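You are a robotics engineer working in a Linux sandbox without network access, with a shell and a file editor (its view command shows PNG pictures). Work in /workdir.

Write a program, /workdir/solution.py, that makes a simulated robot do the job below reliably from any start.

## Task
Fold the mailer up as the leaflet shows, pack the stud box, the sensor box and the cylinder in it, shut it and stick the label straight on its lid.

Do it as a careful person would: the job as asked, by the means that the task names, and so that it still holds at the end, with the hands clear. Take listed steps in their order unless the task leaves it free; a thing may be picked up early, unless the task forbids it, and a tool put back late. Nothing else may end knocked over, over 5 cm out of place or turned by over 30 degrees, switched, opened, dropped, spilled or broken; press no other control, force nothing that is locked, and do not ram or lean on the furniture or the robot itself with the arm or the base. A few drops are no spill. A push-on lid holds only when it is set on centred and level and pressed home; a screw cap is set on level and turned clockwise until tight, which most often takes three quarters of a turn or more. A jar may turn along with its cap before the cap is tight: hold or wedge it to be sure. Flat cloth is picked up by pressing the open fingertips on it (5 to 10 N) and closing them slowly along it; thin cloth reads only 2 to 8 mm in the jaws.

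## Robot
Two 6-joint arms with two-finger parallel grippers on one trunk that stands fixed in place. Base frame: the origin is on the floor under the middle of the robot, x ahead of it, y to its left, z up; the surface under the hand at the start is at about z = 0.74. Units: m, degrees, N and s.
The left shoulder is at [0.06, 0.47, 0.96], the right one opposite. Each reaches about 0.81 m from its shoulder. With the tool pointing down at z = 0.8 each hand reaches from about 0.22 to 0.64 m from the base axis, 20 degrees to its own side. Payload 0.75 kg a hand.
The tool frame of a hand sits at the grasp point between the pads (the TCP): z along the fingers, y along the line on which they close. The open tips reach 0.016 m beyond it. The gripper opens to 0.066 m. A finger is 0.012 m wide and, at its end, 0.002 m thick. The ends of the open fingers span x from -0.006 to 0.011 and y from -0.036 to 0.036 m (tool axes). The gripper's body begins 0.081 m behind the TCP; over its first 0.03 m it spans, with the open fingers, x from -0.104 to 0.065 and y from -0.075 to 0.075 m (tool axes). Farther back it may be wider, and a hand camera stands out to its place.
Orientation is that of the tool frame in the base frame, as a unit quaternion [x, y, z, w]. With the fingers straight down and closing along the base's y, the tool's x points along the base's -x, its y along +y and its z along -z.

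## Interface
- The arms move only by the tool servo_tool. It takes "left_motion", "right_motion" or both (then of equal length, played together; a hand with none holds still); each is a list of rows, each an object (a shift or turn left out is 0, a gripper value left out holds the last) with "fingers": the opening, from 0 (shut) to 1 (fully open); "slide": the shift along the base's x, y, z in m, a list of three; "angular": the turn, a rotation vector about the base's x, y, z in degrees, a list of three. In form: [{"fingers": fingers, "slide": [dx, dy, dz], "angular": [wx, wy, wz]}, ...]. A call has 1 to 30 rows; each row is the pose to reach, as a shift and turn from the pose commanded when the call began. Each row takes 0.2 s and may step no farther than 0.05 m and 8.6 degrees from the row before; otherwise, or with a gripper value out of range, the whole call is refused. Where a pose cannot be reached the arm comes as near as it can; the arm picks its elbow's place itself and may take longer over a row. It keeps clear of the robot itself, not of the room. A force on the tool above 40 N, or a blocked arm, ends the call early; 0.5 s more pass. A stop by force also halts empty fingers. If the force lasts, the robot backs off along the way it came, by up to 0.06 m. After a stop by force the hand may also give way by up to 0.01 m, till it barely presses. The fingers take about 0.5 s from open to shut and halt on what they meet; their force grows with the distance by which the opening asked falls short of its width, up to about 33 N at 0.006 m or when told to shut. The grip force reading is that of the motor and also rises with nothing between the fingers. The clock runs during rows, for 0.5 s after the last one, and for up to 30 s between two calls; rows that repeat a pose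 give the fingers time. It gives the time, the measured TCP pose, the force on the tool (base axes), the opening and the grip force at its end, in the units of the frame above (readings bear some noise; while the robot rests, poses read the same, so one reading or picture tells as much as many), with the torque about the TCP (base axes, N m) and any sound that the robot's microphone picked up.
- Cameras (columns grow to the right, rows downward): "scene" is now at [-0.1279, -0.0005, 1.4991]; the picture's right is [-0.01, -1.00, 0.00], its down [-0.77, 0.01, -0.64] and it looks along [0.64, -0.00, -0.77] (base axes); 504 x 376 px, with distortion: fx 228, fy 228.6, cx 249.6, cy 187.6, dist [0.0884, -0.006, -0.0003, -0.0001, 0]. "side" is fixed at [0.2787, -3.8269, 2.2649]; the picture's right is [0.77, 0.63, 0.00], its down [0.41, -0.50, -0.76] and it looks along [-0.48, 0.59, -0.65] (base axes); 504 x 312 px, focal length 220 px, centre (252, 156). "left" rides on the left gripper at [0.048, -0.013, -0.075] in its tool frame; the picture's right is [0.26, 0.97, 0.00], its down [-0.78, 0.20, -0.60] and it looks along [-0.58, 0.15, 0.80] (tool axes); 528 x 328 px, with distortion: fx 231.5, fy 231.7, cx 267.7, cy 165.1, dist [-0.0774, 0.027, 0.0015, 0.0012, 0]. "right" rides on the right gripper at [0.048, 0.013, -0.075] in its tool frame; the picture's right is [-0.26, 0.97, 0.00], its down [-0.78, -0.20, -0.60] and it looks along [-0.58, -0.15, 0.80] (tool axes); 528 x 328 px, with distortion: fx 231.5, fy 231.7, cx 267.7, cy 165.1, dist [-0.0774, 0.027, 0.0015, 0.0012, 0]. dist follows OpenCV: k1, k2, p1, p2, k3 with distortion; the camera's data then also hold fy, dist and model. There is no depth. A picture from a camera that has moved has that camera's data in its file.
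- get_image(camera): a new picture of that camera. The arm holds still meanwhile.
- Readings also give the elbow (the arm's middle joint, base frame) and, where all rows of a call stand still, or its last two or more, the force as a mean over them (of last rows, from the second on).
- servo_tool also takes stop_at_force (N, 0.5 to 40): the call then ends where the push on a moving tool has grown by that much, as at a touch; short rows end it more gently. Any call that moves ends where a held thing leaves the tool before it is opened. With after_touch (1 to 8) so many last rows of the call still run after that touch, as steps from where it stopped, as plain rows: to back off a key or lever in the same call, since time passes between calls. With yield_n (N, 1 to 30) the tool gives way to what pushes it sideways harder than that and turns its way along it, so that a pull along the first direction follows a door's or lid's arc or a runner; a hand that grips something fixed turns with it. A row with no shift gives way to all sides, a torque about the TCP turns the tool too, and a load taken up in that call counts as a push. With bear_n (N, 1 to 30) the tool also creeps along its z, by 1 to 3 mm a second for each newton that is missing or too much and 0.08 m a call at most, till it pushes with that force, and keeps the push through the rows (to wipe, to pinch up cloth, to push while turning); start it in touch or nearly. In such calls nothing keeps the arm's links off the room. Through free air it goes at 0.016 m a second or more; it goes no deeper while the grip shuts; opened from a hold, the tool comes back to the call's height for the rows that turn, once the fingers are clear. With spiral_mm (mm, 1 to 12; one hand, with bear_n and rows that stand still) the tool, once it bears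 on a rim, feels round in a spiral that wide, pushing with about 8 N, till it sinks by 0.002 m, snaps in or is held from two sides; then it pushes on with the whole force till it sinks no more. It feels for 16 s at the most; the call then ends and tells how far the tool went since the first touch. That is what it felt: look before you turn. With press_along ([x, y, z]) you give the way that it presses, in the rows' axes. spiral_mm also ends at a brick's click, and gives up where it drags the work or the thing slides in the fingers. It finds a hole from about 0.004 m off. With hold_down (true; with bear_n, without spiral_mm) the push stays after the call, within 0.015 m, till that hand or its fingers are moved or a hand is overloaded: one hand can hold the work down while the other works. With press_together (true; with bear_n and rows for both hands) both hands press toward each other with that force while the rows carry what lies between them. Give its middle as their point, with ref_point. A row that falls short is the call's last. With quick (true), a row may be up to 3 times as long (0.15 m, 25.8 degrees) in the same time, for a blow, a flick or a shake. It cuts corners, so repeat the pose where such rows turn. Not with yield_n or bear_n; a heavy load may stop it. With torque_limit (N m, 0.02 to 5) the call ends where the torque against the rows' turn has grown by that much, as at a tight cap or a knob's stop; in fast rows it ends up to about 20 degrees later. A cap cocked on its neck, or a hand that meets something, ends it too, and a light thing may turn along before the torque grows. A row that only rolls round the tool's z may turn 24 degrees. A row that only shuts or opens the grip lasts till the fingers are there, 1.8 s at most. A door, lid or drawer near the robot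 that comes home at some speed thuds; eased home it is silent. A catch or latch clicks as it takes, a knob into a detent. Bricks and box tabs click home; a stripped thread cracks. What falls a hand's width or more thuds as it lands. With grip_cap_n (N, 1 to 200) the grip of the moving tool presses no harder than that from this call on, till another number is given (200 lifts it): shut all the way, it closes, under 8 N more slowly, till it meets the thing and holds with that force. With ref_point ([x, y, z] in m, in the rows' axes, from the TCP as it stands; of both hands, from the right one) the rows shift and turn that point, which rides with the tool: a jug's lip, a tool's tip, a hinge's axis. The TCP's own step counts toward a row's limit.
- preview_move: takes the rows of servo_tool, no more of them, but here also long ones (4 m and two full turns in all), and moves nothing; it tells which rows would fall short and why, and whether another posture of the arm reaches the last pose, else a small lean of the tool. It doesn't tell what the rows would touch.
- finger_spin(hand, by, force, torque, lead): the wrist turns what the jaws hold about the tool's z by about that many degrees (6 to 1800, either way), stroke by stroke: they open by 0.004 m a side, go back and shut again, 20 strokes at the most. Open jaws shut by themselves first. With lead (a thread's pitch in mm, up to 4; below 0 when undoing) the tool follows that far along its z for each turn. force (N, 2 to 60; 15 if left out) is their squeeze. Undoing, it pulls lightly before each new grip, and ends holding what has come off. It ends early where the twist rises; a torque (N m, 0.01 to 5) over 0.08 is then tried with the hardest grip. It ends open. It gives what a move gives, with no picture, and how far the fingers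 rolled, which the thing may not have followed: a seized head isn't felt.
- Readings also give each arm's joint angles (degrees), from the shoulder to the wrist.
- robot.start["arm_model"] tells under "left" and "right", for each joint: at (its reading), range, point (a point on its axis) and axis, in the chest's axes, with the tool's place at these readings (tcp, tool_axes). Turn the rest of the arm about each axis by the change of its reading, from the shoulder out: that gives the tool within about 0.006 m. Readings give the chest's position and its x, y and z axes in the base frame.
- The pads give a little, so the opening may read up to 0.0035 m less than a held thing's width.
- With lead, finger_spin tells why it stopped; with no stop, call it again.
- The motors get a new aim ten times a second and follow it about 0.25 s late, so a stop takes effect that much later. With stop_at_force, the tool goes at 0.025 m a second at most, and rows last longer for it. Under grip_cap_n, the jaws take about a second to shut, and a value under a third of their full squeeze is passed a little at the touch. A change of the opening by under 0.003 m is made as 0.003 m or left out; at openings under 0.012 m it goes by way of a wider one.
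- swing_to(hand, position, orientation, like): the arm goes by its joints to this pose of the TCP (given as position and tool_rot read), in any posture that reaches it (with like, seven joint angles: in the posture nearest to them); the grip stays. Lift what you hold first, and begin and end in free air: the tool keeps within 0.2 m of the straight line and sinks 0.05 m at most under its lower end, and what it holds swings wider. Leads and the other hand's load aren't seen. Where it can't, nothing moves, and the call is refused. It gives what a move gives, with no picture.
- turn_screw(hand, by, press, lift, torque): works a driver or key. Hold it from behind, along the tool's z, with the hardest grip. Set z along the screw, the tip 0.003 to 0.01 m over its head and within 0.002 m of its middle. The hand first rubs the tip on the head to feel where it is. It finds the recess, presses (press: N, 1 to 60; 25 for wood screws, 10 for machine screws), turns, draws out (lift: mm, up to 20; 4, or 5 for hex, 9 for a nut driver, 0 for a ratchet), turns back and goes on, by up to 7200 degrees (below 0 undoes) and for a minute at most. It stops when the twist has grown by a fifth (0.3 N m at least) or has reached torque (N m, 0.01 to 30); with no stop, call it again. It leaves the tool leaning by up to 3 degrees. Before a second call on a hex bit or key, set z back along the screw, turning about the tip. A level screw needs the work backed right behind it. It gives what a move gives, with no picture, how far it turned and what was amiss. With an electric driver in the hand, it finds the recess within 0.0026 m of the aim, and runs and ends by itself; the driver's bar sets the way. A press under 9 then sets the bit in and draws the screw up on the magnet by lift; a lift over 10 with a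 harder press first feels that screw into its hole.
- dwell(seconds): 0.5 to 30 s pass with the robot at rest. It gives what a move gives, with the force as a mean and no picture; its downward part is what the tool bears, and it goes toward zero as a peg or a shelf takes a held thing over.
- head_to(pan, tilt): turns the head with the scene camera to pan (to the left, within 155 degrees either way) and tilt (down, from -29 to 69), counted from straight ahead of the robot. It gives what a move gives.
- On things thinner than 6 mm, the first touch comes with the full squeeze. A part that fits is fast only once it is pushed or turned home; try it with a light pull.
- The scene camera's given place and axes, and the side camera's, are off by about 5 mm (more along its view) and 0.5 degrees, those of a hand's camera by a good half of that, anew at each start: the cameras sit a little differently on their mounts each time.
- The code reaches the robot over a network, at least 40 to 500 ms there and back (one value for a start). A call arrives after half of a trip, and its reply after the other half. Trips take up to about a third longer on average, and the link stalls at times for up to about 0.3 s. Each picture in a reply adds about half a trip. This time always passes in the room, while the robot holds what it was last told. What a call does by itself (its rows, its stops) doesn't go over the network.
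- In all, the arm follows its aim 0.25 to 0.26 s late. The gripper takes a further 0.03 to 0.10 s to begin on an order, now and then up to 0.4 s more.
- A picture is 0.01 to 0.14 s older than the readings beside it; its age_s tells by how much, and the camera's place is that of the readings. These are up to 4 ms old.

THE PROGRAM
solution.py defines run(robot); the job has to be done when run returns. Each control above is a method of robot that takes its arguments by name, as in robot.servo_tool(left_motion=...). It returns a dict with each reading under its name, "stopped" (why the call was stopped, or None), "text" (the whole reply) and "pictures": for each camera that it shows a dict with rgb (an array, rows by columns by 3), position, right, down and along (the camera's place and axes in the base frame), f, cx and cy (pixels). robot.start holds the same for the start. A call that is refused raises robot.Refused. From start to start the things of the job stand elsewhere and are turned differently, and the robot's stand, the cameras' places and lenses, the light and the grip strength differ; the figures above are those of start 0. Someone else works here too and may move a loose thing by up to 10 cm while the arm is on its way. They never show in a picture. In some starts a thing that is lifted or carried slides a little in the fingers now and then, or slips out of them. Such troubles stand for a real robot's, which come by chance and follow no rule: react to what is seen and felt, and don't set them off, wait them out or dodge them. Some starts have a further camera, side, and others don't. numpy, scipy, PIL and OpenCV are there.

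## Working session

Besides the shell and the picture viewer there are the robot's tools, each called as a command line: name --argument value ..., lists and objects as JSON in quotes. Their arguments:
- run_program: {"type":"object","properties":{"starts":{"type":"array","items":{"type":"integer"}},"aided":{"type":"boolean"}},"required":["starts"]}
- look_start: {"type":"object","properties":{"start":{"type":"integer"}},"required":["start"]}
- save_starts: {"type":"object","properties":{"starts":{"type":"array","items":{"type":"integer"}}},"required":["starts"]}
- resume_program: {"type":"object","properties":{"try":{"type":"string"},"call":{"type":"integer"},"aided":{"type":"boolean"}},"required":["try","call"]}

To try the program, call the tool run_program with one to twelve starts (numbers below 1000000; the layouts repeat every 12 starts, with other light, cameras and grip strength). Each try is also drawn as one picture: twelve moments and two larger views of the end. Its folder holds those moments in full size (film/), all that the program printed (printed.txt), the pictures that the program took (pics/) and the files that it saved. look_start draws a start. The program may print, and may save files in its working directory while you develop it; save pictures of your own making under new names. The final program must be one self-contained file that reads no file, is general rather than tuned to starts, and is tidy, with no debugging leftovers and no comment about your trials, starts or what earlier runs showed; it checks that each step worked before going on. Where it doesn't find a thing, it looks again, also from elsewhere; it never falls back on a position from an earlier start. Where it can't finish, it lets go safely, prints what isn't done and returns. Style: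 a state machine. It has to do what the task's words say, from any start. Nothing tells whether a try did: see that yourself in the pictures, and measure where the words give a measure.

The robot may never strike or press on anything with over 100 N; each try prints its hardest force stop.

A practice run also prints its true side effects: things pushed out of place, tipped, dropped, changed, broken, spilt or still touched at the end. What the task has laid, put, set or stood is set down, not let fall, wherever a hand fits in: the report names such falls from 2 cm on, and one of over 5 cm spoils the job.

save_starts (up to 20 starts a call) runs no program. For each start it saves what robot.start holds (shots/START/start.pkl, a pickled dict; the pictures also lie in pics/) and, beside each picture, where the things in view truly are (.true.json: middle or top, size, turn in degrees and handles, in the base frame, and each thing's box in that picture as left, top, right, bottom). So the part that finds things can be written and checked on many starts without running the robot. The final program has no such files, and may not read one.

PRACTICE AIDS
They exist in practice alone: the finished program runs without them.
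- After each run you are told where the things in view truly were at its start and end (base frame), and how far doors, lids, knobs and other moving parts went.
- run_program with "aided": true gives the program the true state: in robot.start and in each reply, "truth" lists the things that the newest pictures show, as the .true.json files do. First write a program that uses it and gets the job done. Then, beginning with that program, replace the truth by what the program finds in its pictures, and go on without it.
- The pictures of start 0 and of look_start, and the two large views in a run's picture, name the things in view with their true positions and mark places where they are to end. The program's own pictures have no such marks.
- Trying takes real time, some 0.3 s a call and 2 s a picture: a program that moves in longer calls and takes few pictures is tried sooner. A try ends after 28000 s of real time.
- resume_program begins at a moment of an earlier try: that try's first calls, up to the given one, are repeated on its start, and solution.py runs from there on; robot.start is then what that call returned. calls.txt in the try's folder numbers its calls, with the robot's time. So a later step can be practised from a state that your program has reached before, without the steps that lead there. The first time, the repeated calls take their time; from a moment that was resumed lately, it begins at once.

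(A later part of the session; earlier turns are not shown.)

```bash
cd /workdir && cat src/10_base.py src/20_arm.py src/25_box.py
```

```text
import numpy as np
import cv2
from scipy.ndimage import map_coordinates
from scipy.optimize import least_squares
from scipy.spatial.transform import Rotation

SIDES = ('left', 'right')
SIGN = {'left': 1, 'right': -1}
MM = 0.001
TABLE = 0.74                                  # height of the bench top
DOWN = np.diag([-1.0, 1.0, -1.0])             # tool axes with the fingers straight down
TIP = np.array([3.3, 0.0, 16.0]) * MM         # middle of the fingertips in the tool frame
FULL_OPENING = 0.066


class Trouble(Exception):
    """A step that cannot be finished."""


def rot(axis, degrees):
    return spin(np.radians(degrees) * np.eye(3)['xyz'.index(axis)])


def spin(vector):
    return cv2.Rodrigues(np.asarray(vector, float))[0]


def unspin(matrix):
    return Rotation.from_matrix(matrix).as_rotvec()


def unit(v):
    v = np.asarray(v, float)
    return v / (np.linalg.norm(v, axis=-1, keepdims=True) + 1e-12)


def wrap(degrees, period=360):
    return (degrees + period / 2) % period - period / 2


def attitude(yaw, lean_x=0.0, lean_y=0.0):
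    """Tool axes: fingers down, turned by yaw, the wrist leaning toward +x and +y (degrees)."""
    return spin(np.radians([-lean_y, lean_x, 0.0])) @ rot('z', yaw) @ DOWN


def pointing(along, camera_side):
    """Tool axes with the fingers along one direction and the hand camera toward another."""
    z = unit(along)
    y = unit(np.cross(z, camera_side))
    return np.array([np.cross(y, z), y, z]).T


def polar(centre, outward, radius, degrees):
    """A point on an upright circle; the angle counts upward from the level direction outward."""
    a = np.radians(degrees)
    return np.asarray(centre, float) + radius * (np.cos(a) * np.r_[outward, 0] + [0, 0, np.sin(a)])


class Place:
    """A frame on the bench top. Its own coordinates are in mm."""

    def __init__(self, x, y, angle):
        self.x, self.y, self.angle = x, y, angle
        self.origin, self.R = np.array([x, y, TABLE]), rot('z', angle)

    def world(self, local):
        return np.asarray(local, float) * MM @ self.R.T + self.origin

    def local(self, world):
        return (np.asarray(world) - self.origin) @ self.R / MM

    def pose(self, point, axes, at=TIP):
        """The TCP pose that puts the tool's point `at` on a local point, with local tool axes."""
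        R = self.R @ axes
        return self.world(point) - R @ at, R

    def shifted(self, dx, dy, turn):
        return Place(self.x + dx, self.y + dy, self.angle + turn)

    def __repr__(self):
        return '(%.4f, %.4f, %.1f)' % (self.x, self.y, self.angle)


# ---------------------------------------------------------------- arms

CAMERA_AT = {'left': np.array([48.0, -13.0, -75.0]) * MM, 'right': np.array([48.0, 13.0, -75.0]) * MM}
CAMERA_AXES = {'left': Rotation.from_matrix([[0.2555, -0.7753, -0.5776], [0.9668, 0.2052, 0.1521],
                                             [0.0, -0.5973, 0.802]]).as_matrix()}
CAMERA_AXES['right'] = np.diag([1, -1, 1]) @ CAMERA_AXES['left'] @ np.diag([-1, 1, 1])
JOINTS = [0, 1, 3, 4, 5, 6]
# Joint behaviour in radians; the terms "per lever" scale with the hand's lever arm about the joint.
STICTION = np.radians([0.18, 0.40, 0.42, 0.17, 0.25, 0.20])
STICTION_PER_LEVER = np.radians([0, 1.4, 0, 0, 0, 0])
SAG_PER_LEVER = np.radians([0, 2.9, 1.1, 1.0, 1.0, 0])
FLEX_PER_LEVER = np.radians([0, 0.2, 1.7, 1.0, 0, 0])
STIFFNESS = np.array([43.0, 250.0, 227.0, 10.35, 37.0, 10.4])     # N m per radian
REVERSAL = np.radians([0.06, 0.08, 0.10, 0.15, 0.15, 0.2])


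class Arm:
    """One arm: its kinematics, its calibration and what it was last told."""

    def __init__(self, start, side):
        model = start['arm_model'][side]
        chest = np.array(start['chest position'])
        self.side = side
        self.zero = np.radians(np.array(model['at'])[JOINTS])
        self.limits = np.radians(np.array(model['range'])[JOINTS])
        self.points = np.array(model['point'])[JOINTS] + chest
        self.axes = unit(np.array(model['axis'])[JOINTS])
        self.tcp = np.array(model['tcp']) + chest
        self.tool = Rotation.from_matrix(np.array(model['tool_axes']).T).as_matrix()
        self.cal = np.zeros(15)               # joint offsets, camera shift, camera turn, base shift
        self.read(start)
        self.goal = self.q.copy()             # motor angles that are wanted
        self.slack = np.zeros(6)              # -1..1: the side on which each joint's friction is taken up
        self.sent = self.chain(self.aim(self.goal, self.slack))[:2]

    def read(self, reply):
        side = self.side
        q = np.radians(np.array(reply[side + '_joint angles'])[JOINTS])
        self.q = self.solve(np.array(reply[side + '_position']),
                            Rotation.from_quat(reply[side + '_tool_rot']).as_matrix(), q, true=False)[0]
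        self.width = reply[side + '_grip_width']
        self.force = np.array(reply[side + '_contact_force'])

    def chain(self, q):
        """TCP position, tool axes and Jacobian of the ideal arm."""
        R, t, axes, points = np.eye(3), np.zeros(3), [], []
        for axis, point, turn in zip(self.axes, self.points, q - self.zero):
            axes.append(R @ axis)
            points.append(R @ point + t)
            step = spin(axis * turn)
            t = t + R @ (point - step @ point)
            R = R @ step
        p, axes = R @ self.tcp + t, np.array(axes)
        return p, R @ self.tool, np.vstack([np.cross(axes, p - np.array(points)).T, axes.T])

    def levers(self, q):
        _, R, J = self.chain(q)
        return -(J[:3] + np.cross(J[3:].T, -0.12 * R[:, 2]).T)[2]

    def pose(self, q=None, cal=None):
        """The true TCP pose at given motor angles (by default, where the arm is)."""
        q = self.q if q is None else q
        cal = self.cal if cal is None else cal
        p, R, _ = self.chain(q + cal[:6] - FLEX_PER_LEVER * self.levers(q))
        return p + cal[12:15], R

    def camera(self, q=None, cal=None):
        cal = self.cal if cal is None else cal
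        p, R = self.pose(q, cal)
        return p + R @ (CAMERA_AT[self.side] + cal[6:9]), R @ CAMERA_AXES[self.side] @ spin(cal[9:12])

    def tip(self, at=TIP):
        p, R = self.pose()
        return p + R @ at

    def solve(self, p, R, q, true=True):
        """Motor angles for a pose, and whether the arm can take them."""
        if true:
            p, q = p - self.cal[12:15], q + self.cal[:6]
        for _ in range(40):
            p0, R0, J = self.chain(q)
            error = np.r_[p - p0, unspin(R @ R0.T)]
            if np.abs(error).max() < 1e-5:
                break
            step = np.linalg.solve(J.T @ J + 1e-6 * np.eye(6), J.T @ error)
            q = q + step * min(1.0, 0.3 / np.abs(step).max())
        if true:
            q = q - self.cal[:6] + FLEX_PER_LEVER * self.levers(q - self.cal[:6])
        inside = np.all(q > self.limits[:, 0] + 0.05) and np.all(q < self.limits[:, 1] - 0.05)
        return q, bool(np.abs(error).max() < 1e-3 and inside and q[2] > np.radians(22))

    def natural(self, p, R):
        """A first guess of the motor angles for a pose: elbow up, forearm rolled as little as it can be."""
        wrist = p - 0.2 * R[:, 2] - self.points[1]
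        heading = np.arctan2(wrist[1], wrist[0])
        q = np.array([heading * np.sign(self.axes[0][2]), 0.3, 1.7, 0.0, 0.0, 0.0])
        for _ in range(12):
            at, axes, J = self.chain(q)
            J = J[:3, :3] + np.cross(J[3:, :3].T, -0.2 * axes[:, 2]).T
            q[:3] += np.clip(np.linalg.lstsq(J, wrist + self.points[1] - at + 0.2 * axes[:, 2], rcond=1e-3)[0], -0.4, 0.4)
        _, axes, J = self.chain(q)
        along, across = J[3:, 3], J[3:, 4]
        forward = along * np.sign(along @ axes[:, 2])
        bend = np.cross(forward, R[:, 2])
        q[3] = np.arctan2(np.cross(across, bend) @ along, across @ bend)
        q[4] = np.arctan2(np.linalg.norm(bend), forward @ R[:, 2])
        _, axes, J = self.chain(q)
        q[5] = np.arctan2(np.cross(axes[:, 0], R[:, 0]) @ J[3:, 5], axes[:, 0] @ R[:, 0])
        return q

    def aim(self, q, slack):
        """The motor command that brings the joints to q against sag and friction."""
        levers = self.levers(q)
        return q - SAG_PER_LEVER * levers + slack * (STICTION + STICTION_PER_LEVER * np.abs(levers))

    def advance(self, q):
        """Takes q as the next goal and gives the pose to command for it."""
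        self.slack = np.clip(self.slack + (q - self.goal) / REVERSAL, -1, 1)
        self.goal = q
        return self.chain(self.aim(q, self.slack))[:2]

    def rebase(self):
        """In free air: takes the measured angles as the ones that the present command leads to."""
        self.goal = self.q.copy()
        self.sent = self.chain(self.aim(self.q, self.slack))[:2]

    def miss(self):
        """How far the fingertips are from their goal, as a vector."""
        p, R = self.pose(self.goal)
        return self.tip() - p - R @ TIP


class Hands:
    """Moves both arms along paths of true TCP poses."""

    def __init__(self, robot):
        self.robot = robot
        self.arms = {side: Arm(robot.start, side) for side in SIDES}
        self.reply = robot.start
        self.heard = ''

    def __getitem__(self, side):
        return self.arms[side]

    def take(self, reply):
        self.reply = reply
        self.heard += ' '.join(line for line in reply['text'].split('\n') if 'click' in line)
        for arm in self.arms.values():
            arm.read(reply)

    def trace(self, side, poses, speed):
        """Motor angles, one set a row, along straight lines through the poses."""
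        arm = self.arms[side]
        q, (p0, R0), rows = arm.goal, arm.pose(arm.goal), []
        for p, R in poses:
            turn, a, b = unspin(R @ R0.T), p0 + R0 @ TIP, p + R @ TIP
            n = int(max(np.linalg.norm(b - a) / (0.2 * speed), np.degrees(np.linalg.norm(turn)) / 5.5)) + 1
            for f in np.arange(1, n + 1) / n:
                Rf = spin(turn * f) @ R0
                q, fine = arm.solve(a + (b - a) * f - Rf @ TIP, Rf, q)
                if not fine:
                    raise Trouble('the %s hand cannot reach %s' % (side, np.round(p, 3)))
                rows.append(q)
            p0, R0 = p, R
        return rows

    def move(self, paths, speed=0.12, fingers=None, **options):
        """paths: for each moving hand its poses. fingers: for each hand the opening in m."""
        self.play({side: self.trace(side, poses, speed) for side, poses in paths.items()}, fingers, **options)

    def play(self, plans, fingers=None, **options):
        fingers = fingers or {}
        plans = {**{side: [self.arms[side].goal] for side in fingers}, **plans}
        count = max(map(len, plans.values()))
        aims = {side: [self.arms[side].advance(plan[int(np.ceil((i + 1) * len(plan) / count)) - 1])
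                       for i in range(count)] for side, plan in plans.items()}
        steps, last = [], {side: self.arms[side].sent for side in plans}
        for i in range(count):
            parts = max(int(max(np.linalg.norm(aims[s][i][0] - last[s][0]) / 0.045,
                                np.linalg.norm(unspin(aims[s][i][1] @ last[s][1].T)) / 0.14)) + 1 for s in plans)
            for f in np.arange(1, parts + 1) / parts:
                steps.append({s: (last[s][0] + f * (aims[s][i][0] - last[s][0]),
                                  spin(f * unspin(aims[s][i][1] @ last[s][1].T)) @ last[s][1]) for s in plans})
            last = steps[-1]
        steps.append(last)
        for first in range(0, len(steps), 30):
            call = {}
            for side in plans:
                arm = self.arms[side]
                p0, R0 = arm.sent
                rows = [{'slide': (step[side][0] - p0).tolist(),
                         'angular': np.degrees(unspin(step[side][1] @ R0.T)).tolist()}
                        for step in steps[first:first + 30]]
                if side in fingers and first == 0:
                    rows[0]['fingers'] = float(np.clip(fingers[side] / FULL_OPENING, 0, 1))
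                call[side + '_motion'] = rows
                arm.sent = steps[first:first + 30][-1][side]
            self.take(self.robot.servo_tool(**call, **options))
            if self.reply['stopped'] or 'approached as far' in self.reply['text']:
                for side in plans:
                    self.arms[side].slack[:] = 0
                    self.arms[side].rebase()
                raise Trouble('a move was cut short: %s' % (self.reply["stopped"] or "out of reach"))

    def go(self, side, *poses, speed=0.12, fingers=None, **options):
        self.move({side: poses}, speed, None if fingers is None else {side: fingers}, **options)

    def swing(self, poses, fingers=None):
        """Goes by the joints to one pose for each hand; for long ways through free air."""
        plans = {}
        for side, (p, R) in poses.items():
            arm = self.arms[side]
            q, fine = arm.solve(p, R, arm.natural(p, R))
            if not fine:
                raise Trouble('the %s hand cannot reach %s' % (side, np.round(p, 3)))
            n = int(max(np.abs(q - arm.goal) / np.radians([4, 4, 6, 7, 7, 7]))) + 1
            plans[side] = [arm.goal + (q - arm.goal) * f for f in np.arange(1, n + 1) / n]
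        self.play(plans, fingers)

    def settle(self, side, within=1.2 * MM, tries=3):
        """In free air: corrects the arm till its fingertips are on their goal."""
        arm = self.arms[side]
        goal = arm.goal
        for _ in range(tries):
            if np.linalg.norm(arm.miss()) < within:
                break
            arm.rebase()
            self.play({side: [goal]})
        arm.rebase()

    def press(self, side, force, rows=3):
        """From a pose that just touches: bears on the work with a force (base axes), without sliding."""
        arm = self.arms[side]
        _, R, J = arm.chain(arm.goal)
        bend = (J[:3] + np.cross(J[3:].T, R @ TIP).T).T @ force / STIFFNESS
        self.play({side: [arm.goal + bend * f for f in np.arange(1, rows + 1) / rows]})

    def grip(self, side, width, **options):
        self.play({side: [self.arms[side].goal] * 3}, {side: width}, **options)

    def shoot(self, camera):
        picture = self.robot.get_image(camera=camera)['pictures'][camera]
        return View(picture, self.arms.get(camera))


# ---------------------------------------------------------------- the mailer

def mirrored(half):
    return list(half) + [(x, -y) for x, y in half[::-1]]


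def panel_table():
    """For each panel: its parent, a point on its crease, the crease's axis, and its outline on the flat blank."""
    panels = {'floor': (None, (0, 0), (0, 0), mirrored([(-56.5, 98.2), (56.5, 98.2)])),
              'front': ('floor', (-56.5, 0), (0, 1), mirrored([(-56.5, 95), (-119.5, 95)])),
              'back': ('floor', (56.5, 0), (0, -1), mirrored([(56.5, 95), (119.5, 95)])),
              'lid': ('back', (119.5, 0), (0, -1), mirrored([(119.5, 87), (229.5, 87)])),
              'flap': ('lid', (229.5, 0), (0, -1), mirrored([(229.5, 83), (270, 83), (283, 77), (288.7, 64)]))}
    ear = [(60, 95), (60, 147.5), (103, 147.5), (117, 122), (117, 95)]
    for side, s in SIGN.items():
        for name, parent, outline in (
                ('outer', 'floor', [(-58, 98.2), (-58, 161.3), (58, 161.3), (58, 98.2)]),
                ('top', side + ' outer', [(-55, 161.3), (-55, 168.1), (55, 168.1), (55, 161.3)]),
                ('inner', side + ' top', [(-54.5, 168.1), (-52.5, 230), (52.5, 230), (54.5, 168.1)]),
                ('front ear', 'front', [(-x, y) for x, y in ear]),
                ('back ear', 'back', ear),
                ('wing', 'lid', [(121, 87), (127, 103.5), (136.5, 117.5), (150, 130.5), (169, 141), (204.5, 141),
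                                 (223.5, 87)])):
            panels[side + ' ' + name] = (parent, (0, s * outline[0][1]), (s, 0), [(x, s * y) for x, y in outline])
    return panels


PANELS = panel_table()
CARD = 3.0                                    # thickness of the card in mm; the creases lie in its middle


def panel_frames(folds):
    """For each panel the turn and shift that take its points on the flat blank to where they are folded to."""
    frames = {'floor': (np.eye(3), np.zeros(3))}
    for name, (parent, point, axis, _) in PANELS.items():
        if parent:
            R, t = frames[parent]
            turn, point = spin(np.radians(folds.get(name, 0.0)) * np.r_[axis, 0]), np.r_[point, CARD / 2]
            frames[name] = (R @ turn, R @ (point - turn @ point) + t)
    return frames


def on_panel(name, folds, x, y, lift=0.0):
    """Where a point of the flat blank is once folded; lift counts from the middle of the card to its upper face."""
    R, t = panel_frames(folds)[name]
    return R @ [x, y, CARD / 2 + lift] + t
```

```bash
cd /workdir && cat src/30_view.py src/40_survey.py src/60_fold.py dev/harness.py dev/e5.py dev/e7.py
```

```text
# ---------------------------------------------------------------- pictures

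class View:
    """A picture, with the motor angles at which a hand camera took it."""

    def __init__(self, picture, arm=None):
        self.arm = arm
        self.q = None if arm is None else arm.q.copy()
        self.width = None if arm is None else arm.width
        self.lens = (picture['f'], picture.get('fy', picture['f']), picture['cx'], picture['cy'])
        self.dist = np.array(picture.get('dist', np.zeros(5)), float)
        self.given = (np.array(picture['position']), Rotation.from_matrix(
            np.array([picture['right'], picture['down'], picture['along']]).T).as_matrix())
        self.rgb = cv2.GaussianBlur(np.asarray(picture['rgb'], np.float32), (0, 0), 0.7)
        self.gray = self.rgb.mean(2)
        self.warm = self.rgb[..., 0] - self.rgb[..., 2]
        self.tint = self.warm / (3 * self.gray + 20)
        self.camera = self.given if arm is None else arm.camera()

    def project(self, points, camera=None):
        c, R = camera or self.camera
        X = (np.asarray(points) - c) @ R
        z = np.maximum(X[..., 2], 1e-3)
        x, y = X[..., 0] / z, X[..., 1] / z
        k1, k2, p1, p2, _ = self.dist
        r2 = np.minimum(x * x + y * y, 4.0)
        g = 1 + k1 * r2 + k2 * r2 * r2
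        fx, fy, cx, cy = self.lens
        return np.stack([fx * (x * g + 2 * p1 * x * y + p2 * (r2 + 2 * x * x)) + cx,
                         fy * (y * g + p1 * (r2 + 2 * y * y) + 2 * p2 * x * y) + cy], -1)

    def sample(self, image, uv):
        return map_coordinates(image, [uv[..., 1], uv[..., 0]], order=1, cval=np.nan)

    def normals(self, points, tangents, outward, camera=None):
        """Pixels of edge points and the edge's normals there, pointing outward."""
        uv = self.project(points, camera)
        t = unit(self.project(points + tangents * MM, camera) - uv)
        n = np.stack([t[:, 1], -t[:, 0]], -1)
        return uv, n * np.sign(((self.project(points + outward * MM, camera) - uv) * n).sum(1))[:, None]

    def resample(self, points):
        uv = self.project(points).astype(np.float32)
        return cv2.remap(self.rgb, uv[..., 0], uv[..., 1], cv2.INTER_LINEAR)


def robust_step(J, r, scale, prior):
    """The step x that best makes J x = r, with outliers beyond scale, and its information matrix."""
    x = np.zeros(J.shape[1])
    for _ in range(6):
        w = 1 / (1 + ((r - J @ x) / scale) ** 2)
        A = J.T @ (J * w[:, None])
        x = np.linalg.solve(A + prior, J.T @ (w * r))
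    return x, A


def polyline_samples(lines, step):
    """Points along half of a symmetric outline, mirrored too, with their outward normals."""
    points, normals = [], []
    for line in lines:
        for a, b in zip(np.array(line[:-1], float), np.array(line[1:], float)):
            n, t = max(1, int(np.linalg.norm(b - a) / step)), unit(b - a)
            for f in (np.arange(n) + 0.5) / n:
                for sign in (1, -1):
                    points.append([*(a + f * (b - a)) * [1, sign], 0])
                    normals.append([-t[1], t[0] * sign, 0])
    return np.array(points), np.array(normals)


# The flat blank in mm: X runs toward the lid, Y to the left, from the middle of the floor panel.
BLANK_EDGES = [[(-119.5, 12), (-119.5, 93)], [(-117, 99), (-117, 122), (-103, 147.5), (-61, 147.5)],
               [(-58, 150), (-58, 161)], [(-54.5, 170), (-52.5, 230), (-42, 230)], [(-17, 230), (17, 230)],
               [(42, 230), (52.5, 230), (54.5, 170)], [(58, 161), (58, 150)],
               [(61, 147.5), (103, 147.5), (117, 122), (117, 103)],
               [(127, 103.5), (136.5, 117.5), (150, 130.5), (169, 141), (204.5, 141), (222.5, 90)],
               [(242, 83), (270, 83), (283, 77), (288.7, 64), (288.7, 0)]]
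BLANK_HALF = [p for line in BLANK_EDGES[:8] for p in line] + [(120, 88)] + BLANK_EDGES[8] + BLANK_EDGES[9]
BLANK = np.array(BLANK_HALF + [(x, -y) for x, y in BLANK_HALF[::-1]], np.float32)
EDGE_POINTS, EDGE_NORMALS = polyline_samples(BLANK_EDGES, 6)


def cardness(view):
    """From +1 on brown card to -1 on the blue bench; 0 on what is dark or of another colour."""
    return np.clip((view.tint - 0.05) / 0.08, -1, 1) * np.clip((view.gray - 30) / 15, 0, 1) * (view.tint < 0.42)


def blank_edges(view, place, camera, radius):
    """Seeks the blank's rim near where it should be. Gives its points, pixels, normals and offsets."""
    points, outward = place.world(EDGE_POINTS), EDGE_NORMALS @ place.R.T
    points[:, 2] += np.where(((camera[0] - points) * outward).sum(1) > 0, 0.5, 3.0) * MM
    uv, n = view.normals(points, np.cross(outward, [0, 0, 1]), outward, camera)
    s = np.arange(-radius - 4, radius + 4.01, 0.5)
    line = uv[:, None] + s[None, :, None] * n[:, None]
    tint, gray, warm = (view.sample(image, line) for image in (view.tint, view.gray, view.warm))
    fits = (tint[:, :-16] > 0.10) & (tint[:, 16:] < tint[:, :-16] - 0.16) & (gray[:, 16:] > 28)
    slope = np.nan_to_num(np.where(fits, warm[:, 7:-9] - warm[:, 9:-7], 0))
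    near = np.clip(slope.argmax(1)[:, None] + np.arange(-2, 3), 0, slope.shape[1] - 1)
    w = np.maximum(np.take_along_axis(slope, near, 1), 0) ** 2
    offset = (w * s[8:-8][near]).sum(1) / (w.sum(1) + 1e-9)
    ok = (slope.max(1) > 3) & (((points - camera[0]) @ camera[1])[:, 2] > 0.03)
    return points[ok], uv[ok], n[ok], offset[ok]


def blank_match(view, card, place, camera):
    """How well card lies just inside, and bench just outside, the blank's rim."""
    inner, outer = (np.nan_to_num(view.sample(card, view.project(place.world(EDGE_POINTS + d * EDGE_NORMALS), camera)))
                    for d in (-7, 7))
    return float(np.sum(inner - outer))


def fit_camera(view, place, search):
    """The true pose of a hand camera from the flat blank, its information matrix and the rim points seen."""
    c, R = view.camera
    if search:
        card, pivot = cv2.GaussianBlur(cardness(view), (0, 0), 3), view.arm.pose(view.q)[0]
        best = np.zeros(3)
        for step, n in ((2.0, 3), (0.8, 1)):
            grid = best + np.radians(step) * (np.indices((2 * n + 1,) * 3).reshape(3, -1).T - n)
            best = max(grid, key=lambda v: blank_match(view, card, place, (pivot + spin(v) @ (c - pivot), spin(v) @ R)))
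        c, R = pivot + spin(best) @ (c - pivot), spin(best) @ R
    for radius in (14, 10, 6, 4, 3, 2, 2) if search else (6, 4, 2, 2):
        points, uv, n, offset = blank_edges(view, place, (c, R), radius)
        if len(points) < 25:
            return (c, R), np.zeros((6, 6)), 0
        J = np.array([((view.project(points, (c + e[:3], spin(e[3:]) @ R)) - uv) * n).sum(1) / 1e-5
                      for e in np.eye(6) * 1e-5]).T
        x, A = robust_step(J, offset, max(0.7, radius / 4), np.diag([1e4] * 3 + [300] * 3) * (3 if radius > 6 else 0.2))
        c, R = c + x[:3], spin(x[3:]) @ R
    return (c, R), A, int(np.sum(np.abs(offset - J @ x) < 1.0))


def find_blank(view):
    """The place of the flat blank in a scene picture, or None."""
    cell = 4 * MM
    x, y = np.meshgrid(np.arange(-0.15, 0.9, cell), np.arange(-0.6, 0.75, cell), indexing='ij')
    uv = view.project(np.stack([x, y, np.full_like(x, TABLE)], -1))
    card = np.nan_to_num(view.sample(cardness(view), uv)).astype(np.float32) * (x > 0.19) * (x < 0.72)
    best = (0, None)
    for angle in range(-90, 91, 3):
        shape = np.zeros((161, 161), np.uint8)
        cv2.fillPoly(shape, [np.round((BLANK @ rot('z', angle)[:2, :2].T)[:, ::-1] / 4 + 80).astype(np.int32)], 1)
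        pattern = 2.0 * shape - cv2.dilate(shape, np.ones((11, 11)))
        score = cv2.matchTemplate(card.astype(np.float32), pattern.astype(np.float32), cv2.TM_CCORR)
        i, j = np.unravel_index(score.argmax(), score.shape)
        if score[i, j] / np.abs(pattern).sum() > best[0]:
            best = (score[i, j] / np.abs(pattern).sum(), Place(x[i + 80, 0], y[0, j + 80], angle))
    return fit_blank([view], best[1], (4, 3, 2, 2))[0] if best[0] > 0.35 else None


def fit_blank(views, place, radii):
    """Refines the place of the flat blank. Also gives the number of rim points that agree."""
    for radius in radii:
        J, r = [], []
        for view in views:
            points, uv, n, offset = blank_edges(view, place, view.camera, radius)
            arm = points - place.origin
            J.append(np.array([((view.project(points + d * 1e-5) - uv) * n).sum(1) / 1e-5
                               for d in (np.array([1, 0, 0]), np.array([0, 1, 0]), np.cross([0, 0, 1], arm))]).T)
            r.append(offset)
        J, r = np.vstack(J), np.concatenate(r)
        x, _ = robust_step(J, r, max(1.0, radius / 3), np.eye(3) * 100)
        place = place.shifted(x[0], x[1], np.degrees(x[2]))
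    return place, int(np.sum(np.abs(r - J @ x) < 1.5))


# ---------------------------------------------------------------- calibration

def finger_edges():
    """Points and tangents along the outline of the open fingers as their camera sees them."""
    corners = np.array([[-9.87, 35, -9], [-1.83, 33, 15.9], [8.41, 33.1, 15.9], [13.76, 43, -9]]) * MM
    spans = (np.linspace(0, 0.92, 8), np.linspace(0.2, 0.8, 6), np.linspace(0.08, 1, 8))
    points = np.vstack([a + f[:, None] * (b - a) for a, b, f in zip(corners, corners[1:], spans)])
    tangents = np.vstack([np.tile(unit(b - a), (len(f), 1)) for a, b, f in zip(corners, corners[1:], spans)])
    return np.vstack([points, points * [1, -1, 1]]), np.vstack([tangents, tangents * [1, -1, 1]])


def fit_mount(views):
    """How a hand camera sits on its mount, from the outline of its open fingers. Also the information matrix."""
    view, side = views[0], views[0].arm.side
    gray = np.mean([v.gray for v in views], 0)
    points, tangents = finger_edges()
    middles = np.repeat(points.reshape(2, -1, 3).mean(1), len(points) // 2, 0)
    x, prior = np.zeros(6), np.diag([1 / 0.003 ** 2] * 3 + [1 / 0.005 ** 2] * 3)

    def camera(x):
        return CAMERA_AT[side] + x[:3], CAMERA_AXES[side] @ spin(x[3:])

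    for radius in (16, 10, 5, 2, 2):
        uv, n = view.normals(points, tangents, unit(points - middles), camera(x))
        s = np.arange(-radius - 1, radius + 1.01, 0.25)
        profile = np.nan_to_num(view.sample(gray, uv[:, None] + s[None, :, None] * n[:, None]))
        slope = (profile[:, 8:] - profile[:, :-8]) * (radius < 3 or profile[:, :-8] < np.median(profile[:, 0]) + 15)
        ok = slope.max(1) > 8
        J = np.array([((view.project(points, camera(x + e)) - uv) * n).sum(1) / 1e-5 for e in np.eye(6) * 1e-5]).T[ok]
        x, A = robust_step(J, s[4:-4][slope.argmax(1)][ok] + J @ x, max(0.5, radius / 3), prior)
    return x, A + prior


CAL_SPREAD = np.r_[np.radians([1.0, 1.0, 1.0, 3.0, 3.0, 3.0]), [0.003] * 3, [0.005] * 3, [0.001] * 3]


def calibrate(arms, sightings, places, seen):
    """Fits both arms' errors, and the places at which the blank lay, to the camera poses found from it.

    sightings: (view, index of the place); seen: the places as the scene camera gave them."""
    mounts = {side: fit_mount([v for v, _ in sightings if v.arm.side == side])
              for side in SIDES if any(v.arm.side == side for v, _ in sightings)}
    for search in (True, False):
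        found = []
        for view, k in sightings:
            view.camera = view.arm.camera(view.q)
            (c, R), A, count = fit_camera(view, places[k], search and not view.arm.cal.any())
            if count >= 35:
                spread = 1.5 * np.linalg.inv(A + np.eye(6)) + np.diag([0.0007 ** 2] * 3 + [0.002 ** 2] * 3)
                found.append((view, k, places[k].local(c), places[k].R.T @ R, np.linalg.inv(np.linalg.cholesky(spread))))

        def unpack(x):
            return {'left': x[:15], 'right': x[15:30]}, [s.shifted(*d) for s, d in zip(seen, x[30:].reshape(-1, 3))]

        def errors(x):
            cals, at = unpack(x)
            out = [x[:30] / np.tile(CAL_SPREAD, 2) * np.tile([1] * 6 + [0.1] * 6 + [1] * 3, 2),
                   (x[30:].reshape(-1, 3) / [0.007, 0.007, 0.7]).ravel()]
            out += [np.linalg.cholesky(A).T @ (cals[side][6:12] - m) for side, (m, A) in mounts.items()]
            for view, k, c, R, weight in found:
                c0, R0 = view.arm.camera(view.q, cals[view.arm.side])
                out.append(weight @ np.r_[at[k].world(c) - c0, unspin(at[k].R @ R @ R0.T)])
            return np.concatenate(out)

        x = np.r_[arms['left'].cal, arms['right'].cal,
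                  np.ravel([(p.x - s.x, p.y - s.y, p.angle - s.angle) for p, s in zip(places, seen)])]
        scale = np.r_[CAL_SPREAD, CAL_SPREAD, np.tile([0.005, 0.005, 0.5], len(seen))]
        fit = least_squares(errors, x, loss='soft_l1', f_scale=1.5, x_scale=scale, max_nfev=6)
        cals, places = unpack(fit.x)
        for side in mounts:
            arms[side].cal = cals[side].copy()
    return places, {side: sum(f[0].arm.side == side for f in found) for side in SIDES}, fit.cost / max(1, len(found))


# ---------------------------------------------------------------- survey

def rest_pose(side):
    R = attitude(-20 * SIGN[side])
    return np.array([0.27, 0.43 * SIGN[side], 0.98]) - R @ TIP, R


def survey_poses(side, place):
    """Poses from which a hand camera sees much of the flat blank, with the wrist held in different ways."""
    s = SIGN[side]
    middle = Place(np.clip(place.x, 0.30, 0.36), s * max(s * place.y, -0.05), 0)
    return [middle.pose([x, s * y, z], attitude(s * yaw, 0, s * lean)) for x, y, z, yaw, lean in
            ((0, 150, 125, -90, 0), (90, 110, 105, -135, 5), (10, 110, 85, -85, 30), (0, 60, 60, -60, 15),
             (-30, 70, 80, -5, 30))]


# ---------------------------------------------------------------- folding

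def pad(axes, toward, opening):
    """The tip of the pad, in the tool frame, of the finger that lies toward a local direction."""
    return TIP + [0, np.sign(axes[:, 1] @ np.r_[toward, 0][:3]) * opening / 2, 0]


class Folder:
    def __init__(self, hands, place):
        self.hands, self.place, self.folds = hands, place, {}

    def go(self, side, *steps, at=TIP, **options):
        """Moves through (local point, local tool axes) steps and gives the local point reached."""
        self.hands.go(side, *[self.place.pose(point, axes, at) for point, axes in steps], **options)
        return self.place.local(self.hands[side].tip(at))

    def swing(self, side, point, axes, opening, at=TIP):
        self.hands.swing({side: self.place.pose(point, axes, at)}, {side: opening})

    def hold(self, side, x, y, axes, opening, force=6.0):
        """Pins the card to the bench with the fingertips."""
        self.go(side, ([x, y, 12], axes), fingers=opening)
        self.hands.settle(side)
        self.go(side, ([x, y, CARD + 1], axes), speed=0.03)
        self.hands.press(side, np.array([0, 0, -force]))

    def let_go(self, side, height):
        arm = self.hands[side]
        p, R = arm.pose()
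        self.hands.play({side: [arm.q.copy()]})
        self.hands.go(side, (p + [0, 0, 8 * MM], R), (p + [0, 0, height * MM], R))

    def catch_edge(self, side, edge, outward, axes):
        """Sets a fingertip on the bench beside an edge of the card and closes it against that edge.

        Gives the point of the tool that now bears on the edge."""
        edge, out, at = np.r_[edge, 0], np.r_[outward, 0], pad(axes, outward, FULL_OPENING)
        self.go(side, (edge + 5 * out + [0, 0, 10], axes), at=at, fingers=FULL_OPENING)
        self.hands.settle(side)
        self.go(side, (edge + 5 * out - [0, 0, 8], axes), at=at, speed=0.05)
        self.hands.grip(side, 0.038)
        at = pad(axes, outward, 0.038)
        self.go(side, (edge - 17 * out - [0, 0, 8], axes), at=at, speed=0.05)
        return at


# ================= development harness
import pickle, os, time
np.set_printoptions(precision=1, suppress=True, linewidth=200)
SHORT={'back wall':'B','front wall':'F','lid':'lid','outer wall':'o','wall top':'t','inner wall':'i','back ear':'be','front ear':'fe','lid wing':'w'}
class Spy:
    def __init__(s,robot,n=0): s.r=robot; s.start=robot.start; s.Refused=robot.Refused; s.n=n; s.truth=robot.start.get('truth'); s.log=[]
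    def __getattr__(s,k):
        f=getattr(s.r,k)
        def g(**kw):
            s.n+=1; r=f(**kw); s.truth=r.get('truth',s.truth)
            if 'text' in r:
                for l in r['text'].split('\n'):
                    if not l.startswith(('left_','right_','chest','head','time','taken','truth')) and 'allow a turn' not in l: print('   [%d] %s'%(s.n,l[:170]))
            return r
        return g
def true_place(spy):
    for t in spy.truth or []:
        if t['name']=='mailer': return Place(t['centre'][0],t['centre'][1],t['yaw']+90)
def angles(spy):
    o={}
    for t in spy.truth or []:
        if 'now' in t:
            n=t['name'][7:]; p=''
            if n.startswith(('left','right')): p=n[0].upper(); n=n.split(' ',1)[1]
            o[p+SHORT.get(n,n)]=t['now']
    return o
def tell(H,place,tag='',sides=SIDES):
    spy=H.robot; m=[t for t in spy.truth or [] if t['name']=='mailer']
    s=''
    if m: s='m(%.0f,%.0f,%.0f,a%.0f,t%.0f)'%(*place.local(m[0]['centre']),m[0]['yaw']+90-place.angle,m[0]['tilt'])
    print('%d %s'%(spy.n,tag),s,' '.join('%s=%.0f'%kv for kv in sorted(angles(spy).items()) if abs(kv[1])>=1.5),'|',
          ' '.join('%s(%.0f,%.0f,%.0f)e(%.0f,%.0f,%.0f)f(%.0f,%.0f,%.0f)w%.0f'%(h[0],*place.local(H[h].tip()),*(H[h].miss()@place.R*1000),*(H[h].force@place.R),H[h].width*1000) for h in sides))
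def save(name,H,**kw):
    pickle.dump(dict(n=H.robot.n,arms={h:vars(a) for h,a in H.arms.items()},kw={k:(('P',v.x,v.y,v.angle) if isinstance(v,Place) else v) for k,v in kw.items()}),open('ck_%s.pkl'%name,'wb'))
    print('checkpoint',name,'at call',H.robot.n)
def load(robot,path):
    d=pickle.load(open(path,'rb')); H=Hands.__new__(Hands); H.robot=Spy(robot,d['n']); H.arms={}; H.reply=robot.start; H.heard=''
    for h,v in d['arms'].items():
        a=Arm.__new__(Arm); vars(a).update(v); H.arms[h]=a
    return H,{k:(Place(*v[1:]) if isinstance(v,tuple) and v[0]=='P' else v) for k,v in d['kw'].items()}
def survey(H):
    H.swing({s:rest_pose(s) for s in SIDES},{s:FULL_OPENING for s in SIDES})
    for s in SIDES: H[s].rebase()
    place=find_blank(H.shoot('scene')); S=[]
    for s in SIDES:
        for p in survey_poses(s,place):
            H.swing({s:p}); H[s].rebase(); S.append((H.shoot(s),0))
        H.swing({s:rest_pose(s)}); H[s].rebase()
    out=calibrate(H.arms,S,[place],[place]); print(place,out,true_place(H.robot))
    return out[0][0]
def look(F):
    F.place=true_place(F.hands.robot) or F.place
def T(F,tag,sides=SIDES): tell(F.hands,F.place,tag,sides)
def run(robot):
    H,d=load(robot,'/workdir/runs/018_start2/ck_dragged.pkl'); F=Folder(H,d['P'])
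    A0=attitude(90,-12,-22); F.go('right',([-15,50,30],A0),fingers=.0); F.hold('right',-15,50,A0,.0); look(F)
    out=unit([163,58]); A=rot('z',30)@attitude(-90,9,12); edge=np.array([218.5,101])
    F.swing('left',np.r_[edge,50],A,.066,pad(A,out,.066))
    at=F.catch_edge('left',edge,out,A); T(F,'caught')
    def grasp(b,l,steep=65,tilt=0,x=203,y=86,lift=0):
        f={'back':b,'lid':l}; A=panel_frames(f)['lid'][0]@rot('z',-steep)@rot('x',tilt)@pointing([0,-1,0],[-1,0,0])
        return on_panel('lid',f,x,y,lift),A
    def arc(r,a): return (polar([119.5,95,1.5],[1,0],r,a),rot('y',-.2*a)@A)
    F.go('left',*[arc(82+max(b-30,0)*.15,b) for b in range(0,76,5)],at=at,speed=.08); T(F,'lifted',['left'])
    F.go('left',arc(130,75),at=at); T(F,'off',[]); look(F)
    if angles(H.robot)['lid']<15: return
    F.go('left',grasp(0,27,35,30,235,165,70),fingers=.066)
    F.go('left',grasp(0,27,35,30,230,150,10),grasp(0,27,35,30,205,105,10)); T(F,'fork',['left'])
    F.go('left',grasp(8,52,45,15,205,100,25),grasp(15,62,65,lift=15)); T(F,'in',['left']); H.grip('left',0); T(F,'pinch')
    save('pinched',H,P=F.place)
    if H['left'].width<.001: return
    for b,l in ((40,40),(70,5),(100,-32),(125,-62),(145,-80),(165,-95),(130,-72),(95,-45)):
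        if b==145:
            F.let_go('right',15); F.go('right',([-30,-90,70],A0)); T(F,'holder off')
        F.go('left',grasp(b,l),speed=.08); T(F,'crank %d %d'%(b,l))
    H.grip('left',.05); F.go('left',grasp(95,-45,x=220,y=170)); T(F,'free',[]); H.shoot('scene')
    save('back',H,P=F.place)
def run(robot):
    H,d=load(robot,'/workdir/runs/027_start2/ck_pinched.pkl'); F=Folder(H,d['P']); A0=attitude(90,-12,-22)
    def pin(phi,r,psi,steep=65):
        return polar([56.5,86,1.5],[1,0],r,phi),rot('y',-psi)@rot('z',-steep)@pointing([0,-1,0],[-1,0,0])
    def grasp(b,l,twist=0,x=204,y=86):
        return on_panel('lid',{'back':b,'lid':l},x,y),pin(0,0,b+l-twist)[1]
    for a in ((62,148,72),(66,155,55),(70,155,45),(74,151,40),(82,140,42)):
        F.go('left',pin(*a),speed=.08); T(F,'pin %d %d %d'%a,['left'])
    if angles(H.robot)['lid']>0: return
    for b,l,t in ((110,-60,10),(130,-72,5),(150,-85,0),(168,-97,0),(130,-75,0),(95,-50,0)):
        if b==150:
            F.let_go('right',15); F.go('right',([-30,-90,70],A0)); T(F,'holder off')
        F.go('left',grasp(b,l,t),speed=.08); T(F,'crank %d %d'%(b,l))
    H.grip('left',.05); F.go('left',grasp(95,-50,x=220,y=170)); T(F,'free',[]); H.shoot('scene')
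    save('back',H,P=F.place)
```

```bash
cd /workdir && cat build.sh dev/clear.py dev/c2.py dev/lib.py mont.py; ls pics | head -50; ls runs/029_start2 runs/029_start2/film; cat runs/029_start2/printed.txt
```

```text
#!/bin/bash
cd /workdir; cat src/*.py dev/harness.py "$1" > solution.py && python3 -c "import ast;ast.parse(open('solution.py').read())"
exec(open('/workdir/dev/lib.py').read())
def hand_parts(side,w):
    """convex parts as vertex lists, tool mm"""
    def bx(x,y,z): return np.array([[a,b,c] for a in x for b in y for c in z],float)
    P={}
    for s,n in((1,'f+'),(-1,'f-')):
        def sec(z,x,t): return [[a,s*(w/2+b),z] for a in x for b in(0,t)]
        P[n+'tip']=np.array(sec(16,(-1.8,8.4),1.5)+sec(0,(-7.5,11),7.5))
        P[n]=np.array(sec(0,(-7.5,11),7.5)+sec(-20,(-16,16),15)+sec(-50,(-30,27),27)+sec(-77,(-30,20),27))
    cy=-13*SIGN[side]
    P['rail']=bx((-30,20),(-75,75),(-77,-102)); P['cam']=bx((20,64),(cy-17,cy+17),(-72,-100))
    P['d405']=bx((-30,-110),(-25,25),(-95,-140)); P['body']=bx((-30,30),(-32,32),(-102,-215))
    return P
from scipy.spatial import ConvexHull
_c={}
def hand_geo(side,w):
    k=(side,round(w))
    if k not in _c:
        G={}
        for n,V in hand_parts(side,w).items():
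            h=ConvexHull(V); E={tuple(sorted((s[i],s[(i+1)%3]))) for s in h.simplices for i in range(3)}
            pts=np.vstack([np.linspace(V[a],V[b],int(np.linalg.norm(V[a]-V[b])/5)+2) for a,b in E])
            G[n]=(pts,h.equations,[(V[a],V[b]) for a,b in E])
        _c[k]=G
    return _c[k]
def hand_local(place,side,pose,w):
    p,R=pose; t=place.local(p); R=place.R.T@R
    return {n:(pts@R.T+t,np.c_[eq[:,:3]@R.T,eq[:,3]-(eq[:,:3]@R.T)@t],[(R@a+t,R@b+t) for a,b in E]) for n,(pts,eq,E) in hand_geo(side,w).items()}
def box_local(folds):
    G={}
    for n,(R,t) in panel_frames(folds).items():
        o=np.array(PANELS[n][3],float); V=np.vstack([np.c_[o,o[:,0]*0+z] for z in(0,3)])@R.T+t; m=(V[:len(o)]+V[len(o):])/2
        E=list(zip(m,np.roll(m,1,0)))
        G[n]=(np.vstack([np.linspace(a,b,int(np.linalg.norm(a-b)/4)+2) for a,b in E]),ConvexHull(V).equations,E)
    return G
def gap(a,b):
    f=lambda p,eq:(p@eq[:,:3].T+eq[:,3]).max(1).min()
    return min(f(a[0],b[1]),f(b[0],a[1]))
ARMS={s:Arm(start(2),s) for s in SIDES}
def check(tag,place,folds,hands,show=8,draw=None,skip=()):
    """hands: {side:(pose,width mm)}"""
    B=box_local(folds); G={s:hand_local(place,s,p,w) for s,(p,w) in hands.items()}; out=[]
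    for s,g in G.items():
        a=ARMS[s]; q,ok=a.solve(*hands[s][0],a.natural(*hands[s][0]))
        out.append('%s%s q=%s'%(s[0].upper(),'' if ok else ' UNREACH',np.round(np.degrees(q)).astype(int).tolist()))
        for n,part in g.items():
            W=place.world(part[0]); d=np.maximum(W[:,0]-.14,W[:,2]-.9).min()*1000
            if d<25: out.append('%s/DECK %.0f'%(n,d))
            if 'tip' not in n and part[0][:,2].min()<22 and n[0]!='f' or part[0][:,2].min()<-1: out.append('%s/table %.0f'%(n,part[0][:,2].min()))
            for m,pan in B.items():
                d=gap(part,pan)
                if d<show and not (n[0]=='f' and any((s[0]+':'+m).startswith(k) for k in skip)): out.append('%s/%s %.0f'%(n,m.replace('left ','L').replace('right ','R'),d))
    if len(G)==2:
        d=min((gap(a,b),n,m) for n,a in G['left'].items() for m,b in G['right'].items()); out.append('HANDS %.0f %s-%s'%d)
    print(tag,'|',', '.join(out))
    if draw is not None:
        im=np.full((330,1260,3),255,np.uint8)
        for k,(f,o) in enumerate(((lambda p:(-p[1],-p[0]),(240,190)),(lambda p:(-p[1],-p[2]),(700,310)),(lambda p:(p[0],-p[2]),(1080,310)))):
            for g,c in [(B,(0,110,190))]+[(g,(200,0,0) if s=='left' else (0,150,0)) for s,g in G.items()]:
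                for part in g.values():
                    for a,b in part[2]: cv2.line(im,tuple((np.array(f(a))*.8+o).astype(int)),tuple((np.array(f(b))*.8+o).astype(int)),c,1)
        cv2.putText(im,tag,(5,15),0,.5,(0,0,0)); draw.append(im)
def margin(place,folds,hands,skip=()):
    """smallest clearance (mm) and what it is"""
    B=box_local(folds); G={s:hand_local(place,s,p,w) for s,(p,w) in hands.items()}; out=[]
    for s,g in G.items():
        a=ARMS[s]; q,ok=a.solve(*hands[s][0],a.natural(*hands[s][0])); d=np.degrees(q)
        if not ok: return (-50,s+' unreach')
        out+=[(abs(d[4])-5,s+' pitch'),(d[2]-20,s+' elbow'),((172-abs(d[5]))*2,s+' roll')]
        for n,part in g.items():
            W=place.world(part[0]); out.append((np.maximum(W[:,0]-.155,W[:,2]-.92).min()*1000,s+n+'/deck'))
            if n[0]!='f': out.append((part[0][:,2].min()-15,s+n+'/table'))
            lo,hi=part[0].min(0)-30,part[0].max(0)+30
            for m,pan in B.items():
                if n[0]=='f' and any((s[0]+':'+m).startswith(k) for k in skip): continue
                if (pan[0].min(0)<hi).all() and (pan[0].max(0)>lo).all(): out.append((gap(part,pan),s+n+'/'+m))
    if len(G)==2:
        for n,a in G['left'].items():
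            for m,b in G['right'].items():
                if (a[0].min(0)-45<b[0].max(0)).all() and (a[0].max(0)+45>b[0].min(0)).all(): out.append((gap(a,b)-8,'HANDS '+n+'-'+m))
    return min(out)
def search(f,x0,step,n=150,seed=0):
    rng=np.random.default_rng(seed); x=np.array(x0,float); best=f(x)
    for i in range(n):
        y=np.round(x+rng.normal(size=len(x))*step*(rng.random(len(x))<.5)*(1 if i<n/2 else .5)); v=f(y)
        if v[0]>best[0]: x,best=y,v
    return x,best
exec(open('/workdir/dev/clear.py').read())
P=Place(.37,.03,0)
def f(x):
    hx,hy,yaw,lx,ly,py,pyaw,plx,ply=x
    if hx>15 or abs(py-hy)>30 or py>-20 or hy<-88 or abs(ply)>35 or abs(ly)>35 or abs(lx)>25 or not -38<plx<-3: return (-99,'')
    hold=(P.pose([hx,hy,3],attitude(yaw,lx,ly)),0); r=[]
    for a in (0,70,100,122):
        A=attitude(-100,-9,12) if a<80 else attitude(pyaw,plx,ply); w=38 if a<80 else 0
        pose=P.pose(polar([-56.5,py,1.5],[-1,0],(63 if a==0 else 55),a),A,pad(A,[-1,0],w/1000))
        r.append(margin(P,{'back':78,"lid":-40,'front':a},{'left':(pose,w),'right':hold},skip=('l:front','r:floor','l:left front','r:front')))
    return min(r)
import sys
for y0 in eval(sys.argv[1]):
    x,b=search(f,[8,-80,y0,0,-28,-50,-80,-30,20],np.array([4,8,12,5,5,8,12,4,5]),150); print(x,b)
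import glob,pickle,json,sys
for f in sorted(glob.glob('/workdir/src/*.py')): exec(compile(open(f).read(),f,'exec'))
np.set_printoptions(precision=1, suppress=True, linewidth=200)
def start(n): return pickle.load(open('/workdir/shots/%d/start.pkl'%n,'rb'))
def truth(n,cam='scene'):
    d=json.load(open('/workdir/shots/%d/pics/000_%s.true.json'%(n,cam)))
    return {t['name']:t for t in [v for v in d.values() if isinstance(v,list)][0]}
import sys,glob
from PIL import Image,ImageDraw
# usage: mont.py out cols scale rot files...
out,cols,sc,rot=sys.argv[1],int(sys.argv[2]),float(sys.argv[3]),int(sys.argv[4])
fs=sys.argv[5:]
ims=[]
for f in fs:
    im=Image.open(f).convert('RGB')
    if rot and 'scene' not in f: im=im.rotate(rot,expand=True)
    im=im.resize((int(im.width*sc),int(im.height*sc)),Image.LANCZOS)
    ImageDraw.Draw(im).text((3,3),f.split('/')[-1],fill=(255,255,0))
    ims.append(im)
w=max(i.width for i in ims);h=max(i.height for i in ims)
W=Image.new('RGB',(w*cols,h*((len(ims)+cols-1)//cols)))
for i,im in enumerate(ims): W.paste(im,((i%cols)*w,(i//cols)*h))
W.save(out)
lay.png
m.png
m2.png
scenes0.png
scenes1.png
scenes2.png
runs/029_start2:
calls.txt
ck_back.pkl
film
film.png
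pics
printed.txt
solution.py

runs/029_start2/film:
00_109s.png
01_115s.png
02_115s.png
03_121s.png
04_121s.png
05_129s.png
06_129s.png
07_136s.png
08_136s.png
09_141s.png
10_141s.png
11_141s.png
50 pin 62 148 72 m(0,0,2,a0,t0) B=40 lid=34 | l(125,90,125)e(-1,4,-7)f(-5,4,-5)w2
51 pin 66 155 55 m(0,0,2,a0,t1) B=56 Lw=3 lid=10 | l(122,91,135)e(2,5,-8)f(-5,4,-6)w4
52 pin 70 155 45 m(0,1,2,a1,t1) B=73 Lw=4 lid=-15 | l(113,92,139)e(4,6,-9)f(-6,4,-4)w4
53 pin 74 151 40 m(0,1,2,a1,t1) B=84 Lw=5 lid=-28 | l(104,92,139)e(6,6,-8)f(6,-0,-3)w5
54 pin 82 140 42 m(0,1,1,a2,t0) B=101 Lw=5 lid=-43 | l(83,92,138)e(7,6,-2)f(14,-3,-0)w5
55 crank 110 -60 m(0,1,1,a2,t0) B=104 lid=-58 | l(96,93,125)e(6,7,-1)f(-2,7,4)w3 r(-16,50,7)e(-2,9,16)f(-4,0,15)w0
56 crank 130 -72 m(0,1,1,a2,t0) B=122 lid=-65 | l(67,92,126)e(6,6,5)f(9,1,4)w2 r(-16,50,7)e(-2,9,16)f(-2,-0,15)w0
59 holder off m(-13,-5,1,a2,t0) B=116 Lw=-2 lid=-62 | l(61,87,128)e(1,1,6)f(4,-2,4)w2 r(-30,-91,68)e(0,-1,-2)f(2,4,-2)w0
60 crank 150 -85 m(-13,-6,1,a2,t0) B=135 Lw=-3 lid=-74 | l(37,84,121)e(-1,-2,11)f(3,-1,10)w3 r(-30,-91,68)e(0,-1,-2)f(2,5,-3)w0
61 crank 168 -97 m(-13,-6,1,a2,t0) B=141 Lbe=-6 Lw=-5 Rbe=-6 lid=-78 | l(31,84,117)e(8,-2,22)f(6,2,18)w4 r(-30,-91,68)e(0,-1,-2)f(2,4,-2)w0
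62 crank 130 -75 m(-12,-7,2,a1,t1) B=120 Lw=-2 lid=-68 | l(61,84,123)e(-4,-2,4)f(-4,1,6)w2 r(-30,-92,68)e(0,-2,-2)f(2,4,-2)w0
63 crank 95 -50 m(-14,-3,1,a1,t0) B=83 lid=-39 | l(109,88,123)e(-1,2,-1)f(-7,5,2)w2 r(-30,-92,69)e(0,-2,-1)f(2,3,-2)w0
65 free m(-13,6,1,a4,t0) B=70 | 
checkpoint back at call 66
```

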